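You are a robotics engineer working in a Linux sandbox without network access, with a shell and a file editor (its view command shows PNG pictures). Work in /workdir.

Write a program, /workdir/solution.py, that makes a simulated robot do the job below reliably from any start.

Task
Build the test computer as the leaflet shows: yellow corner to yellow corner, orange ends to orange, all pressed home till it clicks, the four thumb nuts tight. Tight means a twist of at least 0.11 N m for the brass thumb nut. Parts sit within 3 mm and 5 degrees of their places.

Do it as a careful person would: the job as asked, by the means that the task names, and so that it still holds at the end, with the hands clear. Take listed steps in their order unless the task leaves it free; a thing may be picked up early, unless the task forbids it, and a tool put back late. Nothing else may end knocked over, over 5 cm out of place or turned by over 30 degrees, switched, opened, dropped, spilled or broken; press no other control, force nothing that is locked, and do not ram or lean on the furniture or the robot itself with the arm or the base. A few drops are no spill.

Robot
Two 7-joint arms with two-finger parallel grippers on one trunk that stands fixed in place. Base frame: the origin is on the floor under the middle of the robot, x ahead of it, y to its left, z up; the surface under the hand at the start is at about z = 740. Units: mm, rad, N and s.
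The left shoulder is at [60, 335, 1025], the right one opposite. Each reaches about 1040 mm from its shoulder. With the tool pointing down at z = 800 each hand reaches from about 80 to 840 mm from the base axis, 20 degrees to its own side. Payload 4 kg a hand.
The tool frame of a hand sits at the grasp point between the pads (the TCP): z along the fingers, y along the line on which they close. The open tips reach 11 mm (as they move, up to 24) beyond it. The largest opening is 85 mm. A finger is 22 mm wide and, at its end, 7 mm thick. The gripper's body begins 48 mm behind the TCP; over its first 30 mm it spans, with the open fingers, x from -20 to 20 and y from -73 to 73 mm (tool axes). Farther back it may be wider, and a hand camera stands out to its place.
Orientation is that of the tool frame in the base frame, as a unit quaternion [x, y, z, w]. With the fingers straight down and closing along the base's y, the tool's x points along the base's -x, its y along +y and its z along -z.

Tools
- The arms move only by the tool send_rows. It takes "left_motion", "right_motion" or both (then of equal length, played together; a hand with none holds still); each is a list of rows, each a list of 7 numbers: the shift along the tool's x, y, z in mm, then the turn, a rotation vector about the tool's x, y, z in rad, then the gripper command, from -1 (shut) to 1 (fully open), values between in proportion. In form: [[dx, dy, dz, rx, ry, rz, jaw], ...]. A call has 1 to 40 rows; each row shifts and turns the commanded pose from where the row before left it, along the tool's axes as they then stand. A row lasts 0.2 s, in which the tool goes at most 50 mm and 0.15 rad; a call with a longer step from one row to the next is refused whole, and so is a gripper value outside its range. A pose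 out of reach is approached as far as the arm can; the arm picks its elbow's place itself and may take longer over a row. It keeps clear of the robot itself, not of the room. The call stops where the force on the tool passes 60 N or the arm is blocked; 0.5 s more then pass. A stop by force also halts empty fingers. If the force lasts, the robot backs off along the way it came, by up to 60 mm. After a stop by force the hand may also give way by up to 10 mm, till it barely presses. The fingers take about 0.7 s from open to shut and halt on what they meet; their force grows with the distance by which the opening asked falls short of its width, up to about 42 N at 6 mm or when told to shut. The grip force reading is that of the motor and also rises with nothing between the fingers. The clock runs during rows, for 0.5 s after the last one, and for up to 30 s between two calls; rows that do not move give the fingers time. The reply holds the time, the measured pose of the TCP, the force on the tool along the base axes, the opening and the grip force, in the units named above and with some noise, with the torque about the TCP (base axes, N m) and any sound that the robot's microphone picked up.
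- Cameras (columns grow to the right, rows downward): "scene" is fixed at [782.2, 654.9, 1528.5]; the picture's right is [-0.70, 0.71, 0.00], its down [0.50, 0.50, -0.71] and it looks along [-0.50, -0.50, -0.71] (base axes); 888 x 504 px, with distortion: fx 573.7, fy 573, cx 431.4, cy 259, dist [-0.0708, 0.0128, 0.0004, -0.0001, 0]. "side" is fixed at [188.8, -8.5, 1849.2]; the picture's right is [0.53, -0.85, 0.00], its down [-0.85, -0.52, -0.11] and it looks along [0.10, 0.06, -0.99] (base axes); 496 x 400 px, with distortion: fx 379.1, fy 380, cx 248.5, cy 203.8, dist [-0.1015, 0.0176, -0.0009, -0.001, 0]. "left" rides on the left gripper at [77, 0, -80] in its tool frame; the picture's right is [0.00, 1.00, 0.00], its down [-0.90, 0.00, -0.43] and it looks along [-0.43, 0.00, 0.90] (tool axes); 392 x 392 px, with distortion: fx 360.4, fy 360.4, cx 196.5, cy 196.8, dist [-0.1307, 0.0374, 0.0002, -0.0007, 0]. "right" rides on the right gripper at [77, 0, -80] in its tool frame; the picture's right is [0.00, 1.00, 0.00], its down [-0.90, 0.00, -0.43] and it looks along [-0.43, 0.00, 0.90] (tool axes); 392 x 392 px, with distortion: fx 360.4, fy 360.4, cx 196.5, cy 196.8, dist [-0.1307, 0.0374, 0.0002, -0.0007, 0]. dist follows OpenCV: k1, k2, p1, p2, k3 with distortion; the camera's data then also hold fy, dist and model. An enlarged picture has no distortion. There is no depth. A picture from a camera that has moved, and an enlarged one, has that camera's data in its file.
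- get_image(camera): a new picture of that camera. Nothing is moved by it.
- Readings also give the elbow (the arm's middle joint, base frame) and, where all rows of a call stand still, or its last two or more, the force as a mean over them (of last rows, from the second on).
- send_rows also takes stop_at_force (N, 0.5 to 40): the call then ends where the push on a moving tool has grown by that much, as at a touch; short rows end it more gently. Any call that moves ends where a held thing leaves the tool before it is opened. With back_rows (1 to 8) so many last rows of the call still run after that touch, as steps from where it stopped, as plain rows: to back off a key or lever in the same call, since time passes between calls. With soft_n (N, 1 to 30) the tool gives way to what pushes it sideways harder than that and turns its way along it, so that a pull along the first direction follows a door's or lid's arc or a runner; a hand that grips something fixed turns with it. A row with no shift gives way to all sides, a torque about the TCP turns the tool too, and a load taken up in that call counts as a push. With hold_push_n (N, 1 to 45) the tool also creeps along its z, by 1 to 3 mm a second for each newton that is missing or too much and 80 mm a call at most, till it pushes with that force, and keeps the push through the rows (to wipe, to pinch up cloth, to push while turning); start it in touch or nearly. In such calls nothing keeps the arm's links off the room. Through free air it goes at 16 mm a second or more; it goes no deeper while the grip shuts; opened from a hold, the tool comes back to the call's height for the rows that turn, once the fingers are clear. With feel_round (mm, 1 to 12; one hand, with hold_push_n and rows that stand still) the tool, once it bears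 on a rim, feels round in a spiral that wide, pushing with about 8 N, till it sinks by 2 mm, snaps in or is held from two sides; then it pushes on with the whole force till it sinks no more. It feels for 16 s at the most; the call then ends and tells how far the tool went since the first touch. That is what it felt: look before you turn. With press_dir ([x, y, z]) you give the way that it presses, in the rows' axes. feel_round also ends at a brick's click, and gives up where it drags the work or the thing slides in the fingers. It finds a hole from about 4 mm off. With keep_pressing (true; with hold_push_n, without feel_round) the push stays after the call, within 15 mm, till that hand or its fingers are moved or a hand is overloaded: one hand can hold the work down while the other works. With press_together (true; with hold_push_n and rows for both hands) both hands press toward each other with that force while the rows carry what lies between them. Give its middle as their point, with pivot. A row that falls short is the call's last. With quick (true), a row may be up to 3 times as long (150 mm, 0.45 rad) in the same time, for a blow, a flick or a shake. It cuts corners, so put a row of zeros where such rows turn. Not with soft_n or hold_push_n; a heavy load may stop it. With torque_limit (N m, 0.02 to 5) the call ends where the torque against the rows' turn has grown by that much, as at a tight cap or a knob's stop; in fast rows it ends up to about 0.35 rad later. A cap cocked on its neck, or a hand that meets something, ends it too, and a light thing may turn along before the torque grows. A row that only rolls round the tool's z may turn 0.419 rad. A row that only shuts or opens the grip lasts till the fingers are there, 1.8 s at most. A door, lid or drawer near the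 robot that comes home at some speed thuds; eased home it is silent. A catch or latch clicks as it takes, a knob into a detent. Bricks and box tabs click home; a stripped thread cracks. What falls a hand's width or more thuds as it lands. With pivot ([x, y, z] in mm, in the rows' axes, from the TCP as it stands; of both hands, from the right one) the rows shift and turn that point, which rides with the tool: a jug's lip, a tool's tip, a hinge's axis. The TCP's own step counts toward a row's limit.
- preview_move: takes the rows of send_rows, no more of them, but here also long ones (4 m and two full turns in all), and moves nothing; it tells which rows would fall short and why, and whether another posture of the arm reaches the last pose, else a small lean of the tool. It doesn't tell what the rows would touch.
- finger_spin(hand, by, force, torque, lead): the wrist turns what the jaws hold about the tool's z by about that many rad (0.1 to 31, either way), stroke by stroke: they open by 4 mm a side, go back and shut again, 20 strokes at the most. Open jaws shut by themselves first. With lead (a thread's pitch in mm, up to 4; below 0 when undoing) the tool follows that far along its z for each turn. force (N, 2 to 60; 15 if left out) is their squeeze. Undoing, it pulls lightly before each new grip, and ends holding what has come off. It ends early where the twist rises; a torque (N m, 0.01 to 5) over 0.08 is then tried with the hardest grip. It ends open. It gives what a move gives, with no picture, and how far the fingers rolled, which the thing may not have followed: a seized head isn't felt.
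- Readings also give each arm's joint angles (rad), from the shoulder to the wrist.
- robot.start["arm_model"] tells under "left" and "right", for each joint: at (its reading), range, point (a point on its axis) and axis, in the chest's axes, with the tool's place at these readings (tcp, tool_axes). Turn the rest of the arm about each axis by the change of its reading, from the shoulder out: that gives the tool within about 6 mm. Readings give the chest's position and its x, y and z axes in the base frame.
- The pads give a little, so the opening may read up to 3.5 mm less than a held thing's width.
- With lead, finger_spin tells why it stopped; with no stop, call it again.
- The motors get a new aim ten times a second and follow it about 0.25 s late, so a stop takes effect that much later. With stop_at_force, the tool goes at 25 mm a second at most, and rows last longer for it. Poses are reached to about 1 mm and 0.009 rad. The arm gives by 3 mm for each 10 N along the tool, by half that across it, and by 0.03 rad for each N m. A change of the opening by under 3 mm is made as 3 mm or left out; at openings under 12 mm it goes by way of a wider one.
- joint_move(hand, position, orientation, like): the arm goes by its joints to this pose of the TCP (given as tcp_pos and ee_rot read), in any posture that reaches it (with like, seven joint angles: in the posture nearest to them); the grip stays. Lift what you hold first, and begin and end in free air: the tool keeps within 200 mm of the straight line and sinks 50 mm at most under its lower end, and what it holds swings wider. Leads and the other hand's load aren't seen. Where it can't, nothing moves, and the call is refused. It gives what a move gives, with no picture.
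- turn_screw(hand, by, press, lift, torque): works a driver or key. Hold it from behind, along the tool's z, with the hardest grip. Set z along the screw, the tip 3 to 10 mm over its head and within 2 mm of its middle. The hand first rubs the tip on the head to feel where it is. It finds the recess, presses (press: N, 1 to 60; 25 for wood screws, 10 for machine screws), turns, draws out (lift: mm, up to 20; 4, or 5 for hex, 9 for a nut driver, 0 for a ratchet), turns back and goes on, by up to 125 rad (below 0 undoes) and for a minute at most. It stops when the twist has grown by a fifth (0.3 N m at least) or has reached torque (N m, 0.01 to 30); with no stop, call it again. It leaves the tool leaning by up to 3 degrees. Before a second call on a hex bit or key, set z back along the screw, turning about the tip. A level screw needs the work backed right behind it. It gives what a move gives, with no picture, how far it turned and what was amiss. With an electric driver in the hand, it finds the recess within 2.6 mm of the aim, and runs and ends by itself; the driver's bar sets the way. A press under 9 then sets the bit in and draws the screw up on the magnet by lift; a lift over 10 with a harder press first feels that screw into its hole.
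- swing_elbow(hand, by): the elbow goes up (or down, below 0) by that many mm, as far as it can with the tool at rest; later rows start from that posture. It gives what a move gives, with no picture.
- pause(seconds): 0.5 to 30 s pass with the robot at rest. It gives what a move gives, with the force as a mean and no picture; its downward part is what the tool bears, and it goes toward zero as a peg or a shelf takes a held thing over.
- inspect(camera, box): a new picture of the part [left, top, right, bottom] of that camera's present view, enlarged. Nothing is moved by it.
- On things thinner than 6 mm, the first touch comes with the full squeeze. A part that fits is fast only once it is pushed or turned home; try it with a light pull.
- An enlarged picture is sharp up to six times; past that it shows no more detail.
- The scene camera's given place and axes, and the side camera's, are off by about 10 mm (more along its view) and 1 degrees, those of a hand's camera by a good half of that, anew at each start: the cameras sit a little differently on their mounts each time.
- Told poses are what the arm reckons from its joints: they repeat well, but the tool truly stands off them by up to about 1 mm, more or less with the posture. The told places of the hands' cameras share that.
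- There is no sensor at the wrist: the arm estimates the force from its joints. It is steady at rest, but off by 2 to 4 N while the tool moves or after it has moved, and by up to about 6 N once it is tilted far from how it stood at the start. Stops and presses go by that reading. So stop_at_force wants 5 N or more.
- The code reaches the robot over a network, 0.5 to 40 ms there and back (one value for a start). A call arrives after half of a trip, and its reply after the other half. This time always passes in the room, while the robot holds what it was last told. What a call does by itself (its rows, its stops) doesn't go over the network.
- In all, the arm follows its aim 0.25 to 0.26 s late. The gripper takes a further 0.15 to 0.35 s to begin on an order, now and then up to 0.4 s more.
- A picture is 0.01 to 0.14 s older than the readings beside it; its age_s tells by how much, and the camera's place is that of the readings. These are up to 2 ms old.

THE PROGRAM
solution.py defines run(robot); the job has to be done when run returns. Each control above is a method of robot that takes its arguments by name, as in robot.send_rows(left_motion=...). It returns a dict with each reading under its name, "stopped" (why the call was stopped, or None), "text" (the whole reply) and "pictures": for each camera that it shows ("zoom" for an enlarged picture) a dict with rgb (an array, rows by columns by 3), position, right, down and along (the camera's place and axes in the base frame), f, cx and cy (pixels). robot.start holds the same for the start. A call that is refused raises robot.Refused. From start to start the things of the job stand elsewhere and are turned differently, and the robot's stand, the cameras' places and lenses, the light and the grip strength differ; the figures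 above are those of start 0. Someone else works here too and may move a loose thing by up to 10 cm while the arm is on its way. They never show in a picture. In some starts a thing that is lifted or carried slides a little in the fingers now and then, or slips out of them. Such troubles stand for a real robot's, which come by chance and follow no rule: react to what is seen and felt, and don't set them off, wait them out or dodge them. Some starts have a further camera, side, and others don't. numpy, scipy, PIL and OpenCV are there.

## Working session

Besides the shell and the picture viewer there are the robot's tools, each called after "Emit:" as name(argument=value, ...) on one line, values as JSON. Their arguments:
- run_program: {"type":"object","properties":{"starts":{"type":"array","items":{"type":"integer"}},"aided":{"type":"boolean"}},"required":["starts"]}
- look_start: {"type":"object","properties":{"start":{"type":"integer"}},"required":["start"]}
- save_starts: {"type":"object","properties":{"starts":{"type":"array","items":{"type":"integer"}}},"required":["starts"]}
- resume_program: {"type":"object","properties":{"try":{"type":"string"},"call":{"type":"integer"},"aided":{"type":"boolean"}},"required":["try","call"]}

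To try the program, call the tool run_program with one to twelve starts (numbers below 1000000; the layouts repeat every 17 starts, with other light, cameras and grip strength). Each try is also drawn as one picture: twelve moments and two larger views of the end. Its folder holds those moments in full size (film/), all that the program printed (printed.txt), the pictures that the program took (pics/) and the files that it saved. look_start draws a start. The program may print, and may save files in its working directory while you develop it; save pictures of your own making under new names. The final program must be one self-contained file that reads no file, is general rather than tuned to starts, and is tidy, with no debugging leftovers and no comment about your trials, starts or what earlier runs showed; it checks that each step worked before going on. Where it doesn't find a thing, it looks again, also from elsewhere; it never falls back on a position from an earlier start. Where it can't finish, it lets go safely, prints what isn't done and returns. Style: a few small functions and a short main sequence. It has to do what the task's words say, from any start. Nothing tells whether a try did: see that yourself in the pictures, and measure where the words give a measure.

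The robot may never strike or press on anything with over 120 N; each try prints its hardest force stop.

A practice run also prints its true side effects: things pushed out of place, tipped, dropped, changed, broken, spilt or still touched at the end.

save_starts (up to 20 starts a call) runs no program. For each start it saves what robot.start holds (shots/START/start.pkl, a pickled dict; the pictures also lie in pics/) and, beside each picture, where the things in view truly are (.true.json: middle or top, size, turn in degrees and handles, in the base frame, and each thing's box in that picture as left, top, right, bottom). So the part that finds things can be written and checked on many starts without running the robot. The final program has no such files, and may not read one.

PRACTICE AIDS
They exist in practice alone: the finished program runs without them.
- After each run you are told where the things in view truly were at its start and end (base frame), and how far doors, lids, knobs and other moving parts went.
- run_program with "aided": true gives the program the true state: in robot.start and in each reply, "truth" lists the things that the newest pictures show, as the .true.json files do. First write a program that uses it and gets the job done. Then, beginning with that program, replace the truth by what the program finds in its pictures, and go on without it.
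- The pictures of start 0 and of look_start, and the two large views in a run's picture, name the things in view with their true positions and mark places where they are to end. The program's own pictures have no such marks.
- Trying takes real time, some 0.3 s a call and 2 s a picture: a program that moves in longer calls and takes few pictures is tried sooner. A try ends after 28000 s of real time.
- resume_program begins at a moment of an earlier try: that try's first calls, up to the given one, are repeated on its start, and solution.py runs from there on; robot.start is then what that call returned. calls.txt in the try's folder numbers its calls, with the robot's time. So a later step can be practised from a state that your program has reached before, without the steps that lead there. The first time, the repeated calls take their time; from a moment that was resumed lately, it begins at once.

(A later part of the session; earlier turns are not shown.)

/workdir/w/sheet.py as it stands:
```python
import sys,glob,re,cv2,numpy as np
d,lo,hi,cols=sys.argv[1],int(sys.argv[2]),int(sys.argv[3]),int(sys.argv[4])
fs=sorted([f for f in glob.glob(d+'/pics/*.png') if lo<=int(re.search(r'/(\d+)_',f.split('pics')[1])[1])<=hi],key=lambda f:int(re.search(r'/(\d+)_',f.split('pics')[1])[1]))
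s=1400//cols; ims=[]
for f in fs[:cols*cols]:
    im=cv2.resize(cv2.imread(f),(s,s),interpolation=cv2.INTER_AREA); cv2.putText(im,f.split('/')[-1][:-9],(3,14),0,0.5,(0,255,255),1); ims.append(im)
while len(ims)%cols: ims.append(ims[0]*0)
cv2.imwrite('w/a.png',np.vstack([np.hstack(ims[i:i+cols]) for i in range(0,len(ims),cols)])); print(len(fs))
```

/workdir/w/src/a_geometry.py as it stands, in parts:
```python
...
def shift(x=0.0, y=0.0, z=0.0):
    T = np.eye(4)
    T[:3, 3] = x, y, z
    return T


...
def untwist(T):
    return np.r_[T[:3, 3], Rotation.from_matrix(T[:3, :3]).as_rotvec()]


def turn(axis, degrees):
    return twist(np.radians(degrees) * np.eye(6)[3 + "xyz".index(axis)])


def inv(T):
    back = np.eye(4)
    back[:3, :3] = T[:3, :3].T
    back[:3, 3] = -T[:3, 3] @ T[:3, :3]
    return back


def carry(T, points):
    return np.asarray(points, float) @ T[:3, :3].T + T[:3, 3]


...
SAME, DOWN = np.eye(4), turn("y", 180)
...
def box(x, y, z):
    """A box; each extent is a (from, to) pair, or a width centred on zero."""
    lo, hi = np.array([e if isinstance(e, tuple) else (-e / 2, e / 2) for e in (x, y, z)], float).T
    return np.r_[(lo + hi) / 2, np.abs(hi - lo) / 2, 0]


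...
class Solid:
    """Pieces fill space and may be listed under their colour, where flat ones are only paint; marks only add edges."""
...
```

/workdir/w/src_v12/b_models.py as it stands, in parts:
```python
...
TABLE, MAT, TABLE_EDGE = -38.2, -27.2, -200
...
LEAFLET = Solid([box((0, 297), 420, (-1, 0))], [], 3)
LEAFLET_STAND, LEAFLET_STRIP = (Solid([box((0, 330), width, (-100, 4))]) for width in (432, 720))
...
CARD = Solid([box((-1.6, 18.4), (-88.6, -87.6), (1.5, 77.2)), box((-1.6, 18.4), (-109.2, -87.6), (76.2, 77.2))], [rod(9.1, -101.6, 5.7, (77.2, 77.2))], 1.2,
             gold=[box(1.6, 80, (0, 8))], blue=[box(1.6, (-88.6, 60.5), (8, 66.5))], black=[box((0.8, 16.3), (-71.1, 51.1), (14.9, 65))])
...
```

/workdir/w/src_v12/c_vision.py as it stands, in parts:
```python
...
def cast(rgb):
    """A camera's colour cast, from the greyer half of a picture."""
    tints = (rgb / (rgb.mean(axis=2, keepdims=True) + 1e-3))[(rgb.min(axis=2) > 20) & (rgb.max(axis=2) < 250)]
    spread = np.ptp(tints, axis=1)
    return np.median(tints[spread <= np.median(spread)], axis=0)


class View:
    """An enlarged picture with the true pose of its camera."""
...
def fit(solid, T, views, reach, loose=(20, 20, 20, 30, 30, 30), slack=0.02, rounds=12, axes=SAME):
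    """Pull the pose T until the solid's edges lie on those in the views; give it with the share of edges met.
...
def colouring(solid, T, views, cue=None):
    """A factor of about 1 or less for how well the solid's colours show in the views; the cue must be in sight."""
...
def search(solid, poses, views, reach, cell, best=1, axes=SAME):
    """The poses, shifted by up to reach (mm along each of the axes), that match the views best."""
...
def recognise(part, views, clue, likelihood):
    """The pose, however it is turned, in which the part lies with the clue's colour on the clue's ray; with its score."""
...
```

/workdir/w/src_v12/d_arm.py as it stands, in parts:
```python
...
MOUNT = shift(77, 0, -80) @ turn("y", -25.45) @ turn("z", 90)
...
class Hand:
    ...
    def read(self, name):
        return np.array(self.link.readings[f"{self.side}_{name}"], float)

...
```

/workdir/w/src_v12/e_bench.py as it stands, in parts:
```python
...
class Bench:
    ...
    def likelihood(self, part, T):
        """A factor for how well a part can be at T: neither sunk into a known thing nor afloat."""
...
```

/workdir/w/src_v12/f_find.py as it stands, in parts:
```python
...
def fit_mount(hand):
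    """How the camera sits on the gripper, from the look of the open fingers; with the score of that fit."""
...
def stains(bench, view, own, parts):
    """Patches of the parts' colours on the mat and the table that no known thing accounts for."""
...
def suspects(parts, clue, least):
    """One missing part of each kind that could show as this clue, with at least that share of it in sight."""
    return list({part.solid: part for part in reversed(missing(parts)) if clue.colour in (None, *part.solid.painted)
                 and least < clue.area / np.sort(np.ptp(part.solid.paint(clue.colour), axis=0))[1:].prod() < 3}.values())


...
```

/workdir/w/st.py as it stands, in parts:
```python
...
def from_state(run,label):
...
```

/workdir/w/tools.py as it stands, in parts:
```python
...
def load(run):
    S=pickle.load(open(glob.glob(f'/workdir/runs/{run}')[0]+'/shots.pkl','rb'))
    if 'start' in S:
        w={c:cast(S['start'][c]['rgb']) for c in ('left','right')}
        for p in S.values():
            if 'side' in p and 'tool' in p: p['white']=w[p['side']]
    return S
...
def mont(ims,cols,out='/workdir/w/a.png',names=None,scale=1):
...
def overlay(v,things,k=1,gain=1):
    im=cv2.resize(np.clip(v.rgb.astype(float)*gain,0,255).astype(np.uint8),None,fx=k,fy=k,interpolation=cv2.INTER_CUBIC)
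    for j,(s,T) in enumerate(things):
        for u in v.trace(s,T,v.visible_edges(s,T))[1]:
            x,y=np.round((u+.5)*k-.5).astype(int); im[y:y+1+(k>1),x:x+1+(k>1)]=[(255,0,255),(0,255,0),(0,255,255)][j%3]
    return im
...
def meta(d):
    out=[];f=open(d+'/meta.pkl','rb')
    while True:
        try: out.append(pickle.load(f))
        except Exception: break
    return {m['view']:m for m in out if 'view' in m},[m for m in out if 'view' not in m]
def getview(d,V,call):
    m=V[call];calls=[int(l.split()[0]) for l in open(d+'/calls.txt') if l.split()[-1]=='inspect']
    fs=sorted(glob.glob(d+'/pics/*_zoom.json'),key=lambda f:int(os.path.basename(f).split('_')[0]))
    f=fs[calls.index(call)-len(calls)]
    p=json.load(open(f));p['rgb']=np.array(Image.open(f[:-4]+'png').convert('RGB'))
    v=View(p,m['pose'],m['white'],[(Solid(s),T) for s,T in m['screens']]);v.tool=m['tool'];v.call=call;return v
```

```bash
cd /workdir; cat w/tools.py | head -60; cat > w/t62.py <<'E'
exec(open('/workdir/w/tools.py').read())
import json
d='/workdir/runs/040_start2047/pics/'
def pic(n):
    p=json.load(open(d+'%03d_zoom.json'%n)); p['rgb']=cv2.imread(d+'%03d_zoom.png'%n)[...,::-1]; return p
white={s:cast(cv2.imread(d+'000_%s.png'%s)[...,::-1]) for s in ('left','right')}
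class H:
    def __init__(s,ns,side): s.ns=list(ns); s.side=side
    def tool(s): return SAME
    def look(s,*a): return View(pic(s.ns.pop(0)),SAME,white[s.side])
mounts={}
for side,ns in (('left',(2,3)),('right',(5,6))):
    mounts[side],sc=fit_mount(H(ns,side)); print(side,sc,untwist(inv(MOUNT)@mounts[side]))
pickle.dump((mounts,white),open('/workdir/w/m2047.pkl','wb'))
E
python3 w/t62.py; python3 w/sheet.py runs/040_start2047 1180 1360 7
```

```text
import glob,pickle,sys,os,re,time
import numpy as np
for _f in sorted(glob.glob('/workdir/w/src/[a-y]_*.py')): exec(compile(open(_f).read(),_f,'exec'))
from PIL import Image,ImageDraw
from scipy.optimize import least_squares
np.set_printoptions(precision=2,suppress=True,linewidth=200)
def load(run):
    S=pickle.load(open(glob.glob(f'/workdir/runs/{run}')[0]+'/shots.pkl','rb'))
    if 'start' in S:
        w={c:cast(S['start'][c]['rgb']) for c in ('left','right')}
        for p in S.values():
            if 'side' in p and 'tool' in p: p['white']=w[p['side']]
    return S
def mkview(p,mount=None,screens=()):
    v=View(p,p['tool']@(p['mount'] if mount is None else mount),p.get('white',np.ones(3)),screens); v.tool=p['tool']; return v
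def mont(ims,cols,out='/workdir/w/a.png',names=None,scale=1):
    w=max(i.shape[1] for i in ims);h=max(i.shape[0] for i in ims)
    W=Image.new('RGB',(w*cols,h*((len(ims)+cols-1)//cols)))
    for k,i in enumerate(ims):
        im=Image.fromarray(np.ascontiguousarray(i))
        if names: ImageDraw.Draw(im).text((3,3),names[k],fill=(255,0,255))
        W.paste(im,((k%cols)*w,(k//cols)*h))
    if scale!=1: W=W.resize((int(W.width*scale),int(W.height*scale)),Image.LANCZOS)
    W.save(out)
def overlay(v,things,k=1,gain=1):
    im=cv2.resize(np.clip(v.rgb.astype(float)*gain,0,255).astype(np.uint8),None,fx=k,fy=k,interpolation=cv2.INTER_CUBIC)
    for j,(s,T) in enumerate(things):
        for u in v.trace(s,T,v.visible_edges(s,T))[1]:
            x,y=np.round((u+.5)*k-.5).astype(int); im[y:y+1+(k>1),x:x+1+(k>1)]=[(255,0,255),(0,255,0),(0,255,255)][j%3]
    return im
def ortho(views,T,ar,br,res,tick=10,gain=1):
    "plane z=0 of frame T; image columns = frame x (ar), rows = frame y (br)"
    a=np.arange(*ar,res);b=np.arange(*br,res);A,B=np.meshgrid(a,b);P=carry(T,np.stack([A,B,A*0],-1))
    im=np.zeros(A.shape+(3,),np.uint8);best=np.full(A.shape,-1e9)
    for v in views:
        u=v.project(P);q=np.where(v.inside(u,1),-np.abs(u-v.size/2).max(-1),-2e9);m=q>best
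        im[m]=sample(np.clip(v.rgb*float(gain),0,255).astype(np.uint8),u)[m];best=np.maximum(best,q)
    im=Image.fromarray(im);d=ImageDraw.Draw(im)
    xs=np.arange(np.ceil(ar[0]/tick)*tick,ar[1],tick);ys=np.arange(np.ceil(br[0]/tick)*tick,br[1],tick)
    for x in xs:
        d.text(((x-ar[0])/res-6,1),'%g'%x,fill=(255,255,0))
        for y in ys: d.rectangle([(x-ar[0])/res,(y-br[0])/res]*2,fill=(255,0,255)); d.point([((x-ar[0])/res+i,(y-br[0])/res+j) for i,j in((1,0),(-1,0),(0,1),(0,-1))],fill=(255,0,255))
    for y in ys: d.text((1,(y-br[0])/res-5),'%g'%y,fill=(255,255,0))
    return np.array(im)
def refine(solid,groups,fixed=(),reaches=(1.5,1,.7,.5,.4,.3,.25,.2,.2),sig=1.0,freeT=True,sigT=(3,.02),flat=True):
    """groups: list of [T, views]; refine piece params (lo/hi faces) and per-group poses. returns solid, sd"""
    P=solid.drawn.copy();n=len(P);npc=len(solid.pieces);P0=P.copy()
    # params per piece: centre(3), half(3)
    for reach in reaches:
        s=Solid(P[:npc],P[npc:],solid.spacing)
        N=6*n+6*len(groups);H=np.zeros((N,N));g=np.zeros(N)
        for gi,(T,views) in enumerate(groups):
            for v in views:
                rows=v.visible_edges(s,T)
                if len(rows)<3: continue
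                pts,px,nr=v.trace(s,T,rows);pc=s.drawn[rows[:,0].astype(int)]
                rows=rows.copy();rows[:,1:4]=(carry(inv(T),pts)-pc[:,:3])/np.maximum(pc[:,3:6],1e-6)
                ray=carry(inv(v.pose),pts);sc=v.f/ray[:,2].mean();win=max(reach*sc,1.5)
                miss,d=v.nearest_edges(px,nr,win)
                pull=np.c_[nr,-(nr*ray[:,:2]).sum(1)/ray[:,2]]*v.f/ray[:,2:]@v.pose[:3,:3].T@T[:3,:3]
left 0.5599368132497756 [ 3.42  2.74 -6.13 -0.01  0.    0.  ]
right 0.5046247067495934 [ 8.08 -0.86 11.41  0.   -0.01  0.  ]
36
```

View /workdir/w/a.png

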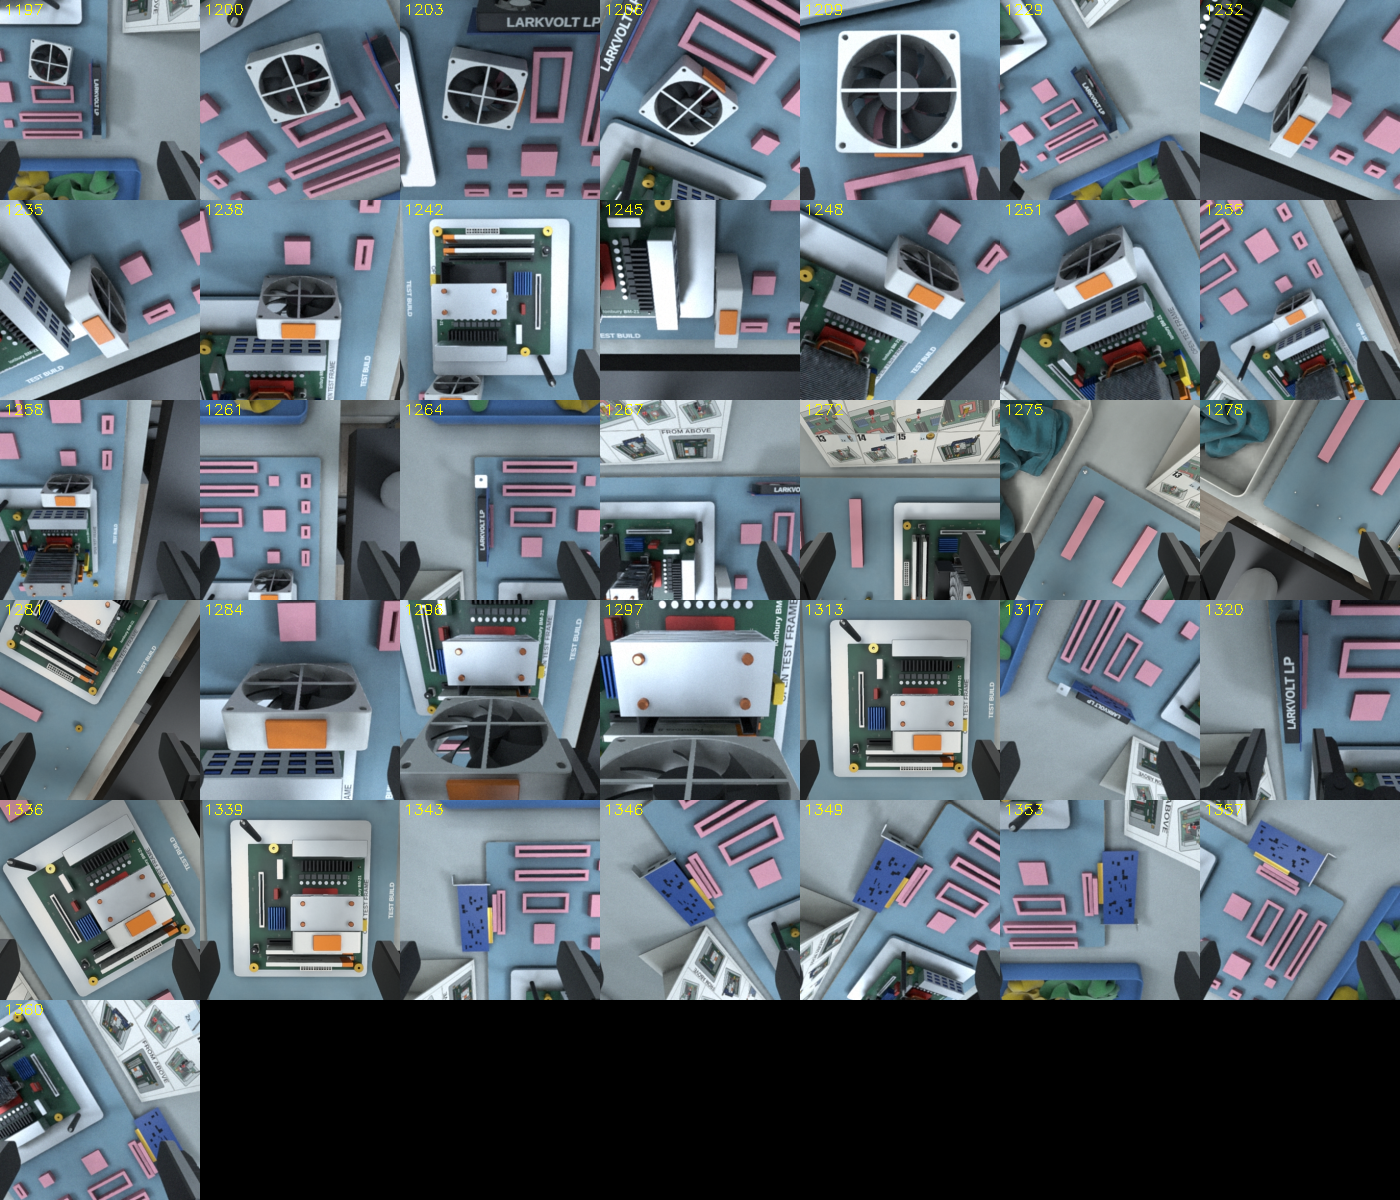

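```bash
cd /workdir; cat > w/t63.py <<'E'
exec(open('/workdir/w/st.py').read())
import json
d='/workdir/runs/040_start2047/pics/'
mounts,white=pickle.load(open('/workdir/w/m2047.pkl','rb'))
def view(n,side='right'):
    p=json.load(open(d+'%03d_zoom.json'%n)); p['rgb']=cv2.imread(d+'%03d_zoom.png'%n)[...,::-1]
    T=shift(*p['position']); T[:3,:3]=Rotation.from_matrix(np.c_[p['right'],p['down'],p['along']]).as_matrix()
    return View(p,T@inv(MOUNT)@mounts[side],white[side])
b=from_state('037_start1047',15)
b.frame=shift(398.2,17.1,778.2)
for p in b.parts[:15]: p.pose=b.frame@p.seat; p.seated=True
card=b.parts[15]; card.pose=None; b.parts[16].pose=None
if __name__=='__main__':
  ims=[];names=[]
  for ns in ((1346,1349,1353),(1388,1392,1397),(1401,1404,1408)):
    vs=[view(n) for n in ns]
    for clue in stains(b,view(1343),[],[card]):
        if not suspects([card],clue,0.1): continue
        for v in vs: v.screens=[]
        t=time.time(); T,sc=recognise(card,vs,clue,b.likelihood)
        print(ns,clue.colour,round(clue.area),clue.spot,'score %.2f'%sc,'L',b.likelihood(card,T),'col %.2f'%colouring(CARD,T,vs,clue.colour),'fit %.2f'%fit(CARD,T,vs,1.5,slack=0.6)[1],carry(T,CARD.middle),T[2,:3],'%.0fs'%(time.time()-t))
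        ims+=[overlay(v,[(CARD,T)]) for v in vs]
  mont(ims[:12],3)
E
python3 w/t63.py
```

```text
(1346, 1349, 1353) black 724 [ 756.49 -172.75  745.  ] score 0.03 L 1 col 0.11 fit 0.24 [ 662.03 -189.96  781.74] [-0.57 -0.21 -0.79] 3s
(1346, 1349, 1353) black 1578 [ 399.58 -153.15  745.  ] score 0.09 L 1 col 0.33 fit 0.29 [ 432.32 -146.55  815.03] [ 0.77  0.13 -0.62] 3s
(1346, 1349, 1353) gold 718 [ 571.32 -227.89  745.  ] score 0.61 L 1 col 0.98 fit 0.63 [ 605.47 -255.19  753.33] [-1.   -0.08  0.  ] 4s
(1346, 1349, 1353) blue 1852 [ 610.26 -188.21  745.  ] score 0.61 L 1 col 0.98 fit 0.63 [ 605.47 -255.19  753.33] [-1.   -0.08  0.  ] 4s
(1388, 1392, 1397) black 724 [ 756.49 -172.75  745.  ] score 0.01 L 0.6 col 0.13 fit 0.19 [ 669.73 -152.46  790.05] [ 0.98 -0.12 -0.15] 4s
(1388, 1392, 1397) black 1578 [ 399.58 -153.15  745.  ] score 0.29 L 1 col 0.87 fit 0.34 [447.94 -97.08 843.73] [-0.22  0.83 -0.52] 6s
(1388, 1392, 1397) gold 718 [ 571.32 -227.89  745.  ] score 0.64 L 1 col 1.01 fit 0.63 [ 605.39 -254.49  753.11] [-1.   -0.08  0.01] 4s
(1388, 1392, 1397) blue 1852 [ 610.26 -188.21  745.  ] score 0.64 L 1 col 1.01 fit 0.63 [ 605.39 -254.49  753.12] [-1.   -0.08  0.01] 4s
(1401, 1404, 1408) black 724 [ 756.49 -172.75  745.  ] score 0.28 L 1 col 0.86 fit 0.27 [ 809.73 -176.22  829.03] [ 0.31 -0.86 -0.41] 3s
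(1401, 1404, 1408) black 1578 [ 399.58 -153.15  745.  ] score 0.07 L 1 col 0.24 fit 0.28 [ 428.65 -243.06  829.43] [-0.32  0.83  0.46] 3s
(1401, 1404, 1408) gold 718 [ 571.32 -227.89  745.  ] score 0.65 L 1 col 0.99 fit 0.66 [ 605.28 -254.98  752.97] [-1.   -0.08  0.01] 4s
(1401, 1404, 1408) blue 1852 [ 610.26 -188.21  745.  ] score 0.65 L 1 col 0.99 fit 0.66 [ 605.28 -254.98  752.97] [-1.   -0.08  0.01] 4s
```

View /workdir/w/a.png

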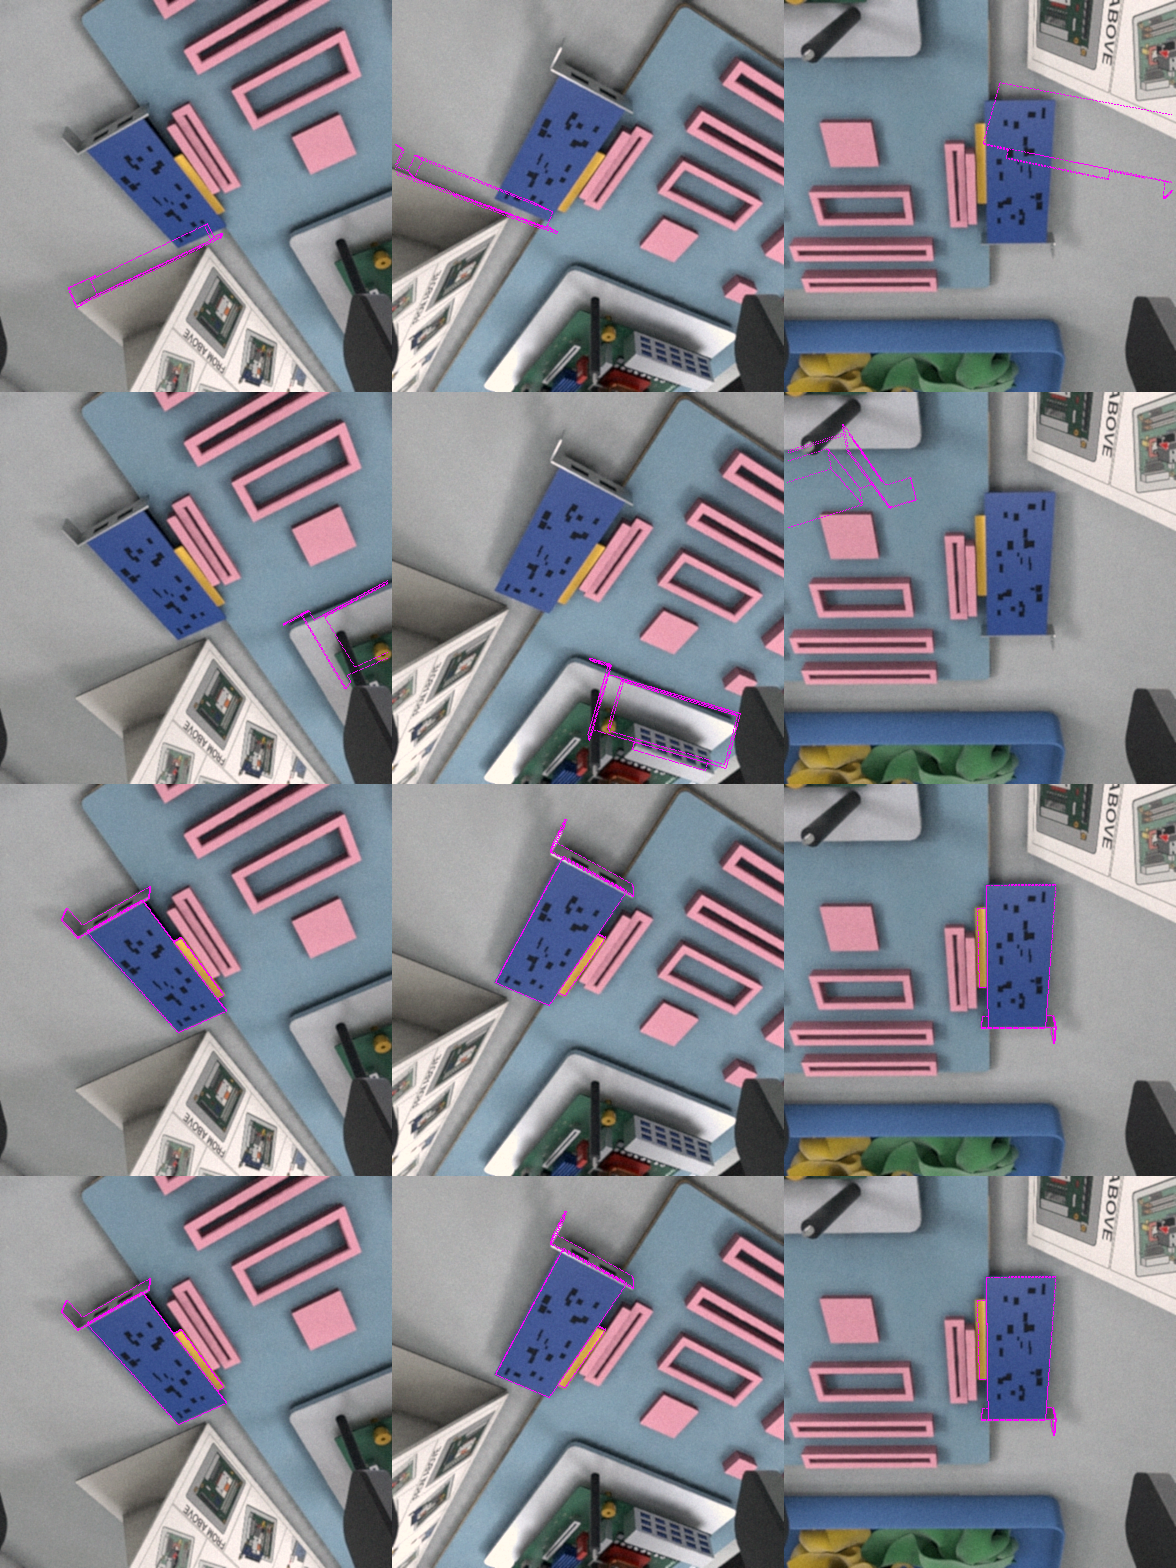

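```bash
cd /workdir; ls runs/040_start2047/pics | sort -n | grep png | head -20 | tr '\n' ' '; grep -h "^\[.*leaflet" runs/03[5-9]_*/log.txt | cut -c1-120 | awk '{print $4,$5,$6,$7,$8,$9,$10,$11,$12,$13,$14,$15}' | sort | head -60
```

```text
000_left.png 000_right.png 000_scene.png 000_side.png 002_zoom.png 003_zoom.png 005_zoom.png 006_zoom.png 007_zoom.png 015_zoom.png 018_zoom.png 025_zoom.png 029_zoom.png 033_zoom.png 038_zoom.png 042_zoom.png 046_zoom.png 050_zoom.png 053_zoom.png 057_zoom.png leaflet LEAFLET_STAND [ 213.1 -100.8 -41.2] [ 3.4 -68.5 -0.8] 0.52 
leaflet LEAFLET_STAND [ 223.9 -117.1 -35.8] [ 3.5 -67.6 0.4] 0.66 
leaflet LEAFLET_STAND [ 224.7 -114.5 -34.2] [ 4.9 -68.1 0.7] 0.57 
leaflet LEAFLET_STAND [ 225.6 -117.6 -40. ] [ 4.9 -67.8 0.1] 0.56
leaflet LEAFLET_STAND [ 242.2 -105. -36.5] [ 4.3 -66.3 0.8] 0.86 
leaflet LEAFLET_STAND [ 242.5 -104.5 -37.1] [ 4.2 -66.4 1. ] 0.81
leaflet LEAFLET_STAND [213.5 50.8 -32.5] [ 6.1 -70.6 -1.2] 0.47  
leaflet LEAFLET_STAND [215.8 -92.6 -34.3] [ 7.4 -72.6 -1.6] 0.62  
leaflet LEAFLET_STAND [216.8 -92.5 -36.9] [ 5.1 -69.8 1.2] 0.63  
leaflet LEAFLET_STAND [216.9 -92.2 -37. ] [ 5.5 -70. 0.6] 0.64 
leaflet LEAFLET_STAND [218.7 37.9 -39.2] [ 0.8 -66.7 1.1] 0.49  
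leaflet LEAFLET_STAND [220.5 -80.5 -37.5] [ 0.5 -65.9 1.1] 0.75  
leaflet LEAFLET_STAND [220.6 -77.8 -35.5] [ -0.3 -65.6 2.3] 0.74  
leaflet LEAFLET_STAND [223.6 91. -33.2] [ -0.2 -48.5 -0.4] 0.63  
leaflet LEAFLET_STAND [225.3 118.2 -39.1] [ -1.1 -66.7 -2. ] 0.59 
leaflet LEAFLET_STAND [225.3 72.7 -34.8] [ -1.1 -44.4 -0.2] 0.51  
leaflet LEAFLET_STAND [225.4 118.5 -39.1] [ -1.1 -66.6 -2. ] 0.59 
leaflet LEAFLET_STAND [225.4 118.7 -39.3] [ -1.3 -66.7 -1.7] 0.57  
leaflet LEAFLET_STAND [225.5 -78.5 -40.4] [ 4.4 -67.5 -0.4] 0.49  
leaflet LEAFLET_STAND [226.3 6.7 -37.2] [ 2.3 -65.2 -2.6] 0.76  
leaflet LEAFLET_STAND [228. 30.7 -33.9] [ 1.9 -67.2 0.7] 0.53  
leaflet LEAFLET_STAND [228.9 5.9 -33.5] [ -1.2 -67.1 0.1] 0.64  
leaflet LEAFLET_STAND [229.1 68.6 -37.3] [ 3.4 -70.7 -0. ] 0.59 
leaflet LEAFLET_STAND [229.1 75.5 -36.2] [ 3.2 -60.3 -0.6] 0.78  
leaflet LEAFLET_STAND [229.4 5.3 -33.5] [ -1.4 -67.2 0.3] 0.53  
leaflet LEAFLET_STAND [229.8 -25.8 -33.5] [ 1.4 -67.7 0.6] 0.54  
leaflet LEAFLET_STAND [229.8 30.9 -39.9] [ 5.7 -67.4 -0.6] 0.57  
leaflet LEAFLET_STAND [230.2 -30.1 -38.8] [ -1.7 -66.9 0.1] 0.58  
leaflet LEAFLET_STAND [230.4 75.6 -38.8] [ 2.7 -46.4 0.1] 0.71  
leaflet LEAFLET_STAND [233.3 39.7 -37.4] [ -7.5 -66.1 -0.7] 0.85  
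leaflet LEAFLET_STAND [233.4 45.2 -37. ] [ -8.2 -66.2 0.2] 0.78 
leaflet LEAFLET_STAND [234.2 27.9 -37.8] [ 4. -66.2 0.9] 0.86  
leaflet LEAFLET_STAND [234.3 38.9 -37.6] [ -7.2 -66.5 -1.2] 0.85  
leaflet LEAFLET_STAND [234.6 28.1 -37.9] [ 4.4 -66.1 0.4] 0.85  
leaflet LEAFLET_STAND [234.6 75.6 -41.1] [ 4.9 -62.9 0.1] 0.52  
leaflet LEAFLET_STAND [238.8 65.5 -37.3] [ -8.8 -66.3 0.5] 0.81  
leaflet LEAFLET_STAND [239.3 65.6 -37.1] [ -8.7 -66.2 0.3] 0.82  
leaflet LEAFLET_STAND [239.3 66.2 -38. ] [ -9.1 -66.6 0.9] 0.77 
leaflet LEAFLET_STAND [239.3 66.3 -37.6] [ -8.8 -66.3 0.4] 0.81  
leaflet LEAFLET_STAND [243.4 5.7 -36.1] [ 5. -60. 0.8] 0.66  
leaflet LEAFLET_STAND [243.6 15. -45.7] [ 2.9 -60.7 0.5] 0.63  
leaflet LEAFLET_STAND [244.4 4.3 -36.2] [ 4.7 -56.2 0.9] 0.62  
leaflet LEAFLET_STAND [249.8 72.7 -39.9] [-12. -67.4 2.4] 0.5   
leaflet LEAFLET_STRIP [200. 0. -38.2] [ 0. -66. 0.] 0.3  
leaflet LEAFLET_STRIP [200. 0. -38.2] [ 0. -66. 0.] 0.41  
```

```bash
cd /workdir; cat > w/t64.py <<'E'
import sys; __name__='x'
exec(open('/workdir/w/t63.py').read())
b.leaflet=LEAFLET_STRIP, shift(200, 0, TABLE) @ turn("y", -66)
for p in b.parts: p.pose=None; p.seated=False
ims=[]
for sides in (('right','left'),('left','left'),('right','right')):
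    views=[view(29,sides[0]),view(33,sides[1])]
    guesses = [b.frame @ shift(235, y, TABLE) @ turn("z", a) @ turn("y", -slope) for y in range(-150, 151, 30) for a in range(-10, 11, 2) for slope in range(40, 71, 5)]
    T, score = fit(LEAFLET, search(LEAFLET, guesses, views, (40, 16, 0), 4)[0], views, 6, (20, 20, 3, 1, 5, 5), 0.5, 20)
    K=inv(b.frame)@T; print(sides,score,K[:3,3],Rotation.from_matrix(K[:3,:3]).as_euler('ZYX',True))
    ims+=[overlay(v,[(LEAFLET,T)]) for v in views]
mont(ims,2)
E
python3 w/t64.py; grep -l "LEAFLET_STRIP" runs/03[5-9]_*/log.txt; for f in runs/03[5-9]_*/log.txt; do s=${f#*start}; s=${s%/*}; echo $((s%17)) $s $(grep -h "^\[.*leaflet" $f | cut -d' ' -f5-); done | sort -n
```

```text
('right', 'left') 0.42560600824585176 [213.72  52.48 -33.23] [  5.41 -65.11  -0.21]
('left', 'left') 0.3618620460837455 [214.93  53.91 -35.13] [  6.23 -66.61  -0.1 ]
('right', 'right') 0.43008007998274256 [200.79  61.07 -37.66] [  5.63 -63.94   0.39]
runs/036_start1050/log.txt
runs/036_start1051/log.txt
0 1020 LEAFLET_STAND [243.4 5.7 -36.1] [ 5. -60. 0.8] 0.66
0 1037 LEAFLET_STAND [244.4 4.3 -36.2] [ 4.7 -56.2 0.9] 0.62
0 3060 LEAFLET_STAND [243.6 15. -45.7] [ 2.9 -60.7 0.5] 0.63
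1 1021 LEAFLET_STAND [230.2 -30.1 -38.8] [ -1.7 -66.9 0.1] 0.58
1 3061 LEAFLET_STAND [229.8 -25.8 -33.5] [ 1.4 -67.7 0.6] 0.54
2 1022 LEAFLET_STAND [225.5 -78.5 -40.4] [ 4.4 -67.5 -0.4] 0.49
2 1039 LEAFLET_STAND [220.5 -80.5 -37.5] [ 0.5 -65.9 1.1] 0.75
2 3062 LEAFLET_STAND [220.6 -77.8 -35.5] [ -0.3 -65.6 2.3] 0.74
3 1040 LEAFLET_STAND [ 223.9 -117.1 -35.8] [ 3.5 -67.6 0.4] 0.66
3 3063 LEAFLET_STAND [ 225.6 -117.6 -40. ] [ 4.9 -67.8 0.1] 0.56
3 3080 LEAFLET_STAND [ 224.7 -114.5 -34.2] [ 4.9 -68.1 0.7] 0.57
4 1024 LEAFLET_STAND [228.9 5.9 -33.5] [ -1.2 -67.1 0.1] 0.64
4 1041 LEAFLET_STAND [229.4 5.3 -33.5] [ -1.4 -67.2 0.3] 0.53
4 3064 LEAFLET_STAND [226.3 6.7 -37.2] [ 2.3 -65.2 -2.6] 0.76
5 1025 LEAFLET_STAND [225.4 118.5 -39.1] [ -1.1 -66.6 -2. ] 0.59
5 1042 LEAFLET_STAND [225.3 118.2 -39.1] [ -1.1 -66.7 -2. ] 0.59
5 3082 LEAFLET_STAND [225.4 118.7 -39.3] [ -1.3 -66.7 -1.7] 0.57
6 1026 LEAFLET_STAND [239.3 66.2 -38. ] [ -9.1 -66.6 0.9] 0.77
6 1043 LEAFLET_STAND [238.8 65.5 -37.3] [ -8.8 -66.3 0.5] 0.81
6 1060 LEAFLET_STAND [239.3 65.6 -37.1] [ -8.7 -66.2 0.3] 0.82
6 3066 LEAFLET_STAND [239.3 66.3 -37.6] [ -8.8 -66.3 0.4] 0.81
6 3083 LEAFLET_STAND [249.8 72.7 -39.9] [-12. -67.4 2.4] 0.5
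7 1044 LEAFLET_STAND [213.5 50.8 -32.5] [ 6.1 -70.6 -1.2] 0.47
7 3084 LEAFLET_STAND [218.7 37.9 -39.2] [ 0.8 -66.7 1.1] 0.49
8 1028 LEAFLET_STAND [228. 30.7 -33.9] [ 1.9 -67.2 0.7] 0.53
8 3068 LEAFLET_STAND [229.8 30.9 -39.9] [ 5.7 -67.4 -0.6] 0.57
9 1029 LEAFLET_STAND [216.8 -92.5 -36.9] [ 5.1 -69.8 1.2] 0.63
9 1046 LEAFLET_STAND [215.8 -92.6 -34.3] [ 7.4 -72.6 -1.6] 0.62
9 3069 LEAFLET_STAND [216.9 -92.2 -37. ] [ 5.5 -70. 0.6] 0.64
9 3086 LEAFLET_STAND [ 213.1 -100.8 -41.2] [ 3.4 -68.5 -0.8] 0.52
10 1030 LEAFLET_STAND [233.4 45.2 -37. ] [ -8.2 -66.2 0.2] 0.78
10 1047 LEAFLET_STAND [234.3 38.9 -37.6] [ -7.2 -66.5 -1.2] 0.85
10 3087 LEAFLET_STAND [233.3 39.7 -37.4] [ -7.5 -66.1 -0.7] 0.85
11 1031 LEAFLET_STAND [223.6 91. -33.2] [ -0.2 -48.5 -0.4] 0.63
11 3088 LEAFLET_STAND [225.3 72.7 -34.8] [ -1.1 -44.4 -0.2] 0.51
12 1032 LEAFLET_STAND [229.1 68.6 -37.3] [ 3.4 -70.7 -0. ] 0.59
12 1049 LEAFLET_STAND [229.1 75.5 -36.2] [ 3.2 -60.3 -0.6] 0.78
12 3072 LEAFLET_STAND [234.6 75.6 -41.1] [ 4.9 -62.9 0.1] 0.52
12 3089 LEAFLET_STAND [230.4 75.6 -38.8] [ 2.7 -46.4 0.1] 0.71
13 1050 LEAFLET_STRIP [200. 0. -38.2] [ 0. -66. 0.] 0.3
14 1051 LEAFLET_STRIP [200. 0. -38.2] [ 0. -66. 0.] 0.41
15 1035 LEAFLET_STAND [234.2 27.9 -37.8] [ 4. -66.2 0.9] 0.86
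15 1052 LEAFLET_STAND [234.6 28.1 -37.9] [ 4.4 -66.1 0.4] 0.85
16 1036 LEAFLET_STAND [ 242.2 -105. -36.5] [ 4.3 -66.3 0.8] 0.86
16 3076 LEAFLET_STAND [ 242.5 -104.5 -37.1] [ 4.2 -66.4 1. ] 0.81
```

View /workdir/w/a.png

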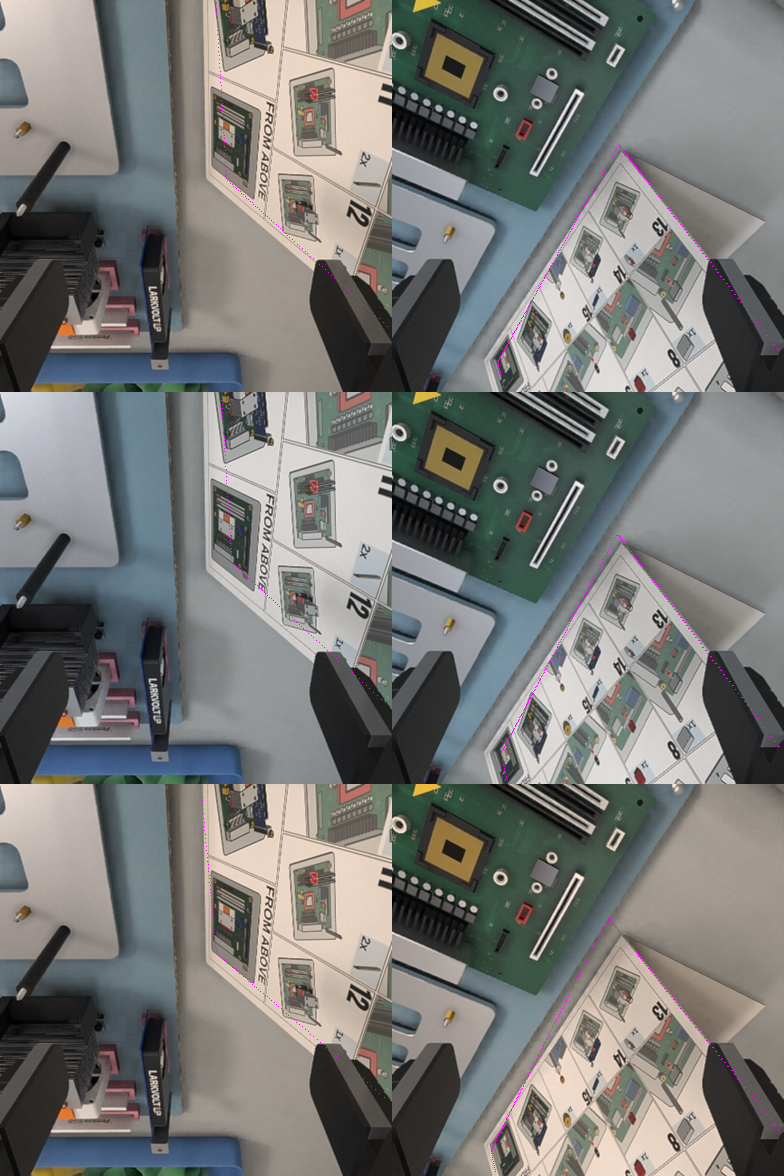

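```bash
cd /workdir; sed -n 60,140p w/tools.py | grep -n "def " ; grep -A12 "^def getview\|^def meta\|^def rundir" w/tools.py | head -40; cat > w/t65.py <<'E'
exec(open('/workdir/w/tools.py').read())
seen=set(); data=[]
for d in sorted(glob.glob('/workdir/runs/03[5-9]_*'),key=lambda d:int(d.split('start')[-1])%17):
    V,M=meta(d)
    frame=next(m['frame'] for m in M if 'stock' in m)
    calls=[c for c,m in V.items() if m['radius']==200 and abs(carry(inv(frame),m['point'])[0]-200)<1][:2]
    data.append((d,frame,[getview(d,V,c) for c in calls]))
pickle.dump([(d,f,[(v.rgb.astype(np.float16),v.pose,v.f,v.centre,[(s.pieces,T) for s,T in v.screens]) for v in vs]) for d,f,vs in data],open('/workdir/w/leaf.pkl','wb'))
print(len(data),[len(x[2]) for x in data])
E
python3 w/t65.py
```

```text
21:def show(s,sd=None,names=None):
24:def stations(S,prefix,mount=None):
28:def survey(run,side='right'):
31:def sv(run,name,side='right'):
34:def rundir(pat=None):
36:def meta(d):
42:def getview(d,V,call):
def rundir(pat=None):
    return sorted(glob.glob('/workdir/runs/'+(pat or '*')))[-1]
def meta(d):
    out=[];f=open(d+'/meta.pkl','rb')
    while True:
        try: out.append(pickle.load(f))
        except Exception: break
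    return {m['view']:m for m in out if 'view' in m},[m for m in out if 'view' not in m]
def getview(d,V,call):
    m=V[call];calls=[int(l.split()[0]) for l in open(d+'/calls.txt') if l.split()[-1]=='inspect']
    fs=sorted(glob.glob(d+'/pics/*_zoom.json'),key=lambda f:int(os.path.basename(f).split('_')[0]))
    f=fs[calls.index(call)-len(calls)]
    p=json.load(open(f));p['rgb']=np.array(Image.open(f[:-4]+'png').convert('RGB'))
    v=View(p,m['pose'],m['white'],[(Solid(s),T) for s,T in m['screens']]);v.tool=m['tool'];v.call=call;return v
45 [2, 2, 2, 2, 2, 2, 2, 2, 2, 2, 2, 2, 2, 2, 2, 2, 2, 2, 2, 2, 2, 2, 2, 2, 2, 2, 2, 2, 2, 2, 2, 2, 2, 2, 2, 2, 2, 2, 2, 2, 2, 2, 2, 2, 2]
```

```bash
cd /workdir; cat > w/t66.py <<'E'
exec(open('/workdir/w/tools.py').read())
def getleaf():
    out=[]
    for d,f,vs in pickle.load(open('/workdir/w/leaf.pkl','rb')):
        views=[View(dict(rgb=r.astype(np.float32),f=ff,cx=c[0]+.5,cy=c[1]+.5),pose,np.ones(3),[(Solid(p),T) for p,T in sc]) for r,pose,ff,c,sc in vs]
        out.append((int(d.split('start')[-1]),f,views))
    return out
if __name__=='__main__':
  seen=set(); ims=[];names=[]
  for s,frame,views in getleaf():
    if s%17 in seen: continue
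    seen.add(s%17); res=[]; t=time.time()
    guesses = [frame @ shift(235, y, TABLE) @ turn("z", a) @ turn("y", -slope) for y in range(-150, 151, 30) for a in range(-10, 11, 2) for slope in range(40, 71, 5)]
    for w in range(380,481,10):
        L=Solid([box((0, w/1.414), w, (-1, 0))], [], 3)
        T, score = fit(L, search(L, guesses, views, (40, 16, 0), 4)[0], views, 6, (20, 20, 3, 1, 5, 5), 0.5, 20)
        res.append((score,w,T,L))
    sc,w,T,L=max(res,key=lambda r:r[0]); K=inv(frame)@T
    print(s%17,s,' '.join('%.2f'%r[0] for r in res),w,K[:3,3],Rotation.from_matrix(K[:3,:3]).as_euler('ZYX',True),'%.0fs'%(time.time()-t),flush=True)
    ims+=[overlay(v,[(L,T)]) for v in views]; names+=[str(s%17)]*2
  mont(ims,6,names=names,scale=0.65)
E
python3 w/t66.py
```

```text
0 3060 0.68 0.70 0.79 0.69 0.63 0.67 0.60 0.37 0.37 0.52 0.56 400 [242.26  27.09 -36.75] [  5.61 -60.48  -0.55] 4s
1 1021 0.42 0.40 0.59 0.76 0.58 0.54 0.72 0.51 0.51 0.67 0.48 410 [227.93 -33.27 -39.5 ] [ -0.67 -60.69   0.29] 4s
2 3062 0.42 0.51 0.40 0.76 0.74 0.82 0.55 0.57 0.54 0.70 0.48 430 [220.09 -80.23 -32.43] [  0.35 -60.01   1.72] 4s
3 1040 0.52 0.53 0.51 0.64 0.66 0.58 0.53 0.71 0.67 0.59 0.57 450 [ 225.41 -133.21  -39.46] [  2.22 -59.98   1.89] 4s
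4 1024 0.56 0.75 0.55 0.58 0.64 0.53 0.72 0.71 0.53 0.70 0.69 390 [226.62  -4.05 -38.41] [  0.19 -60.26  -0.21] 4s
5 1025 0.53 0.53 0.57 0.48 0.59 0.51 0.44 0.51 0.68 0.53 0.50 460 [220.4  130.4  -38.63] [ -2.08 -60.59  -0.83] 4s
6 1026 0.72 0.72 0.73 0.74 0.77 0.53 0.70 0.69 0.68 0.67 0.66 420 [239.28  66.23 -38.  ] [ -8.96 -60.6    0.7 ] 4s
7 3084 0.42 0.36 0.51 0.34 0.49 0.47 0.43 0.50 0.46 0.43 0.42 400 [223.7   31.34 -37.64] [ -2.38 -59.04   0.08] 4s
8 1028 0.48 0.48 0.53 0.43 0.53 0.79 0.76 0.65 0.46 0.44 0.43 430 [225.61  42.19 -44.9 ] [  5.4  -59.25  -2.02] 4s
9 1029 0.58 0.53 0.56 0.63 0.63 0.54 0.66 0.72 0.72 0.62 0.46 450 [ 213.07 -109.16  -35.79] [  2.91 -58.76   0.78] 3s
10 1047 0.58 0.65 0.60 0.74 0.85 0.83 0.67 0.67 0.66 0.63 0.65 420 [234.33  38.86 -37.57] [ -7.41 -60.54  -0.96] 3s
11 3088 0.44 0.35 0.34 0.41 0.51 0.68 0.63 0.54 0.39 0.48 0.54 430 [232.74  85.99 -44.32] [ -1.05 -42.58   0.38] 3s
12 1032 0.55 0.59 0.63 0.67 0.59 0.62 0.66 0.58 0.56 0.51 0.56 410 [235.44  81.68 -43.08] [  3.56 -68.88  -0.76] 3s
13 1050 0.42 0.41 0.30 0.39 0.30 0.41 0.42 0.40 0.39 0.38 0.30 440 [211.73 -16.7  -40.24] [  6.3  -41.03  -0.35] 3s
14 1051 0.49 0.52 0.58 0.81 0.41 0.38 0.43 0.38 0.38 0.37 0.40 410 [255.81 -54.62 -40.39] [ 17.85 -61.93  -3.99] 3s
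15 1052 0.53 0.74 0.79 0.79 0.85 0.85 0.70 0.70 0.70 0.69 0.69 420 [234.65  28.15 -37.88] [  4.49 -60.14   0.32] 3s
16 1036 0.56 0.46 0.62 0.84 0.86 0.48 0.56 0.50 0.27 0.58 0.26 420 [ 242.2  -105.    -36.51] [  4.5  -60.33   0.68] 4s
```

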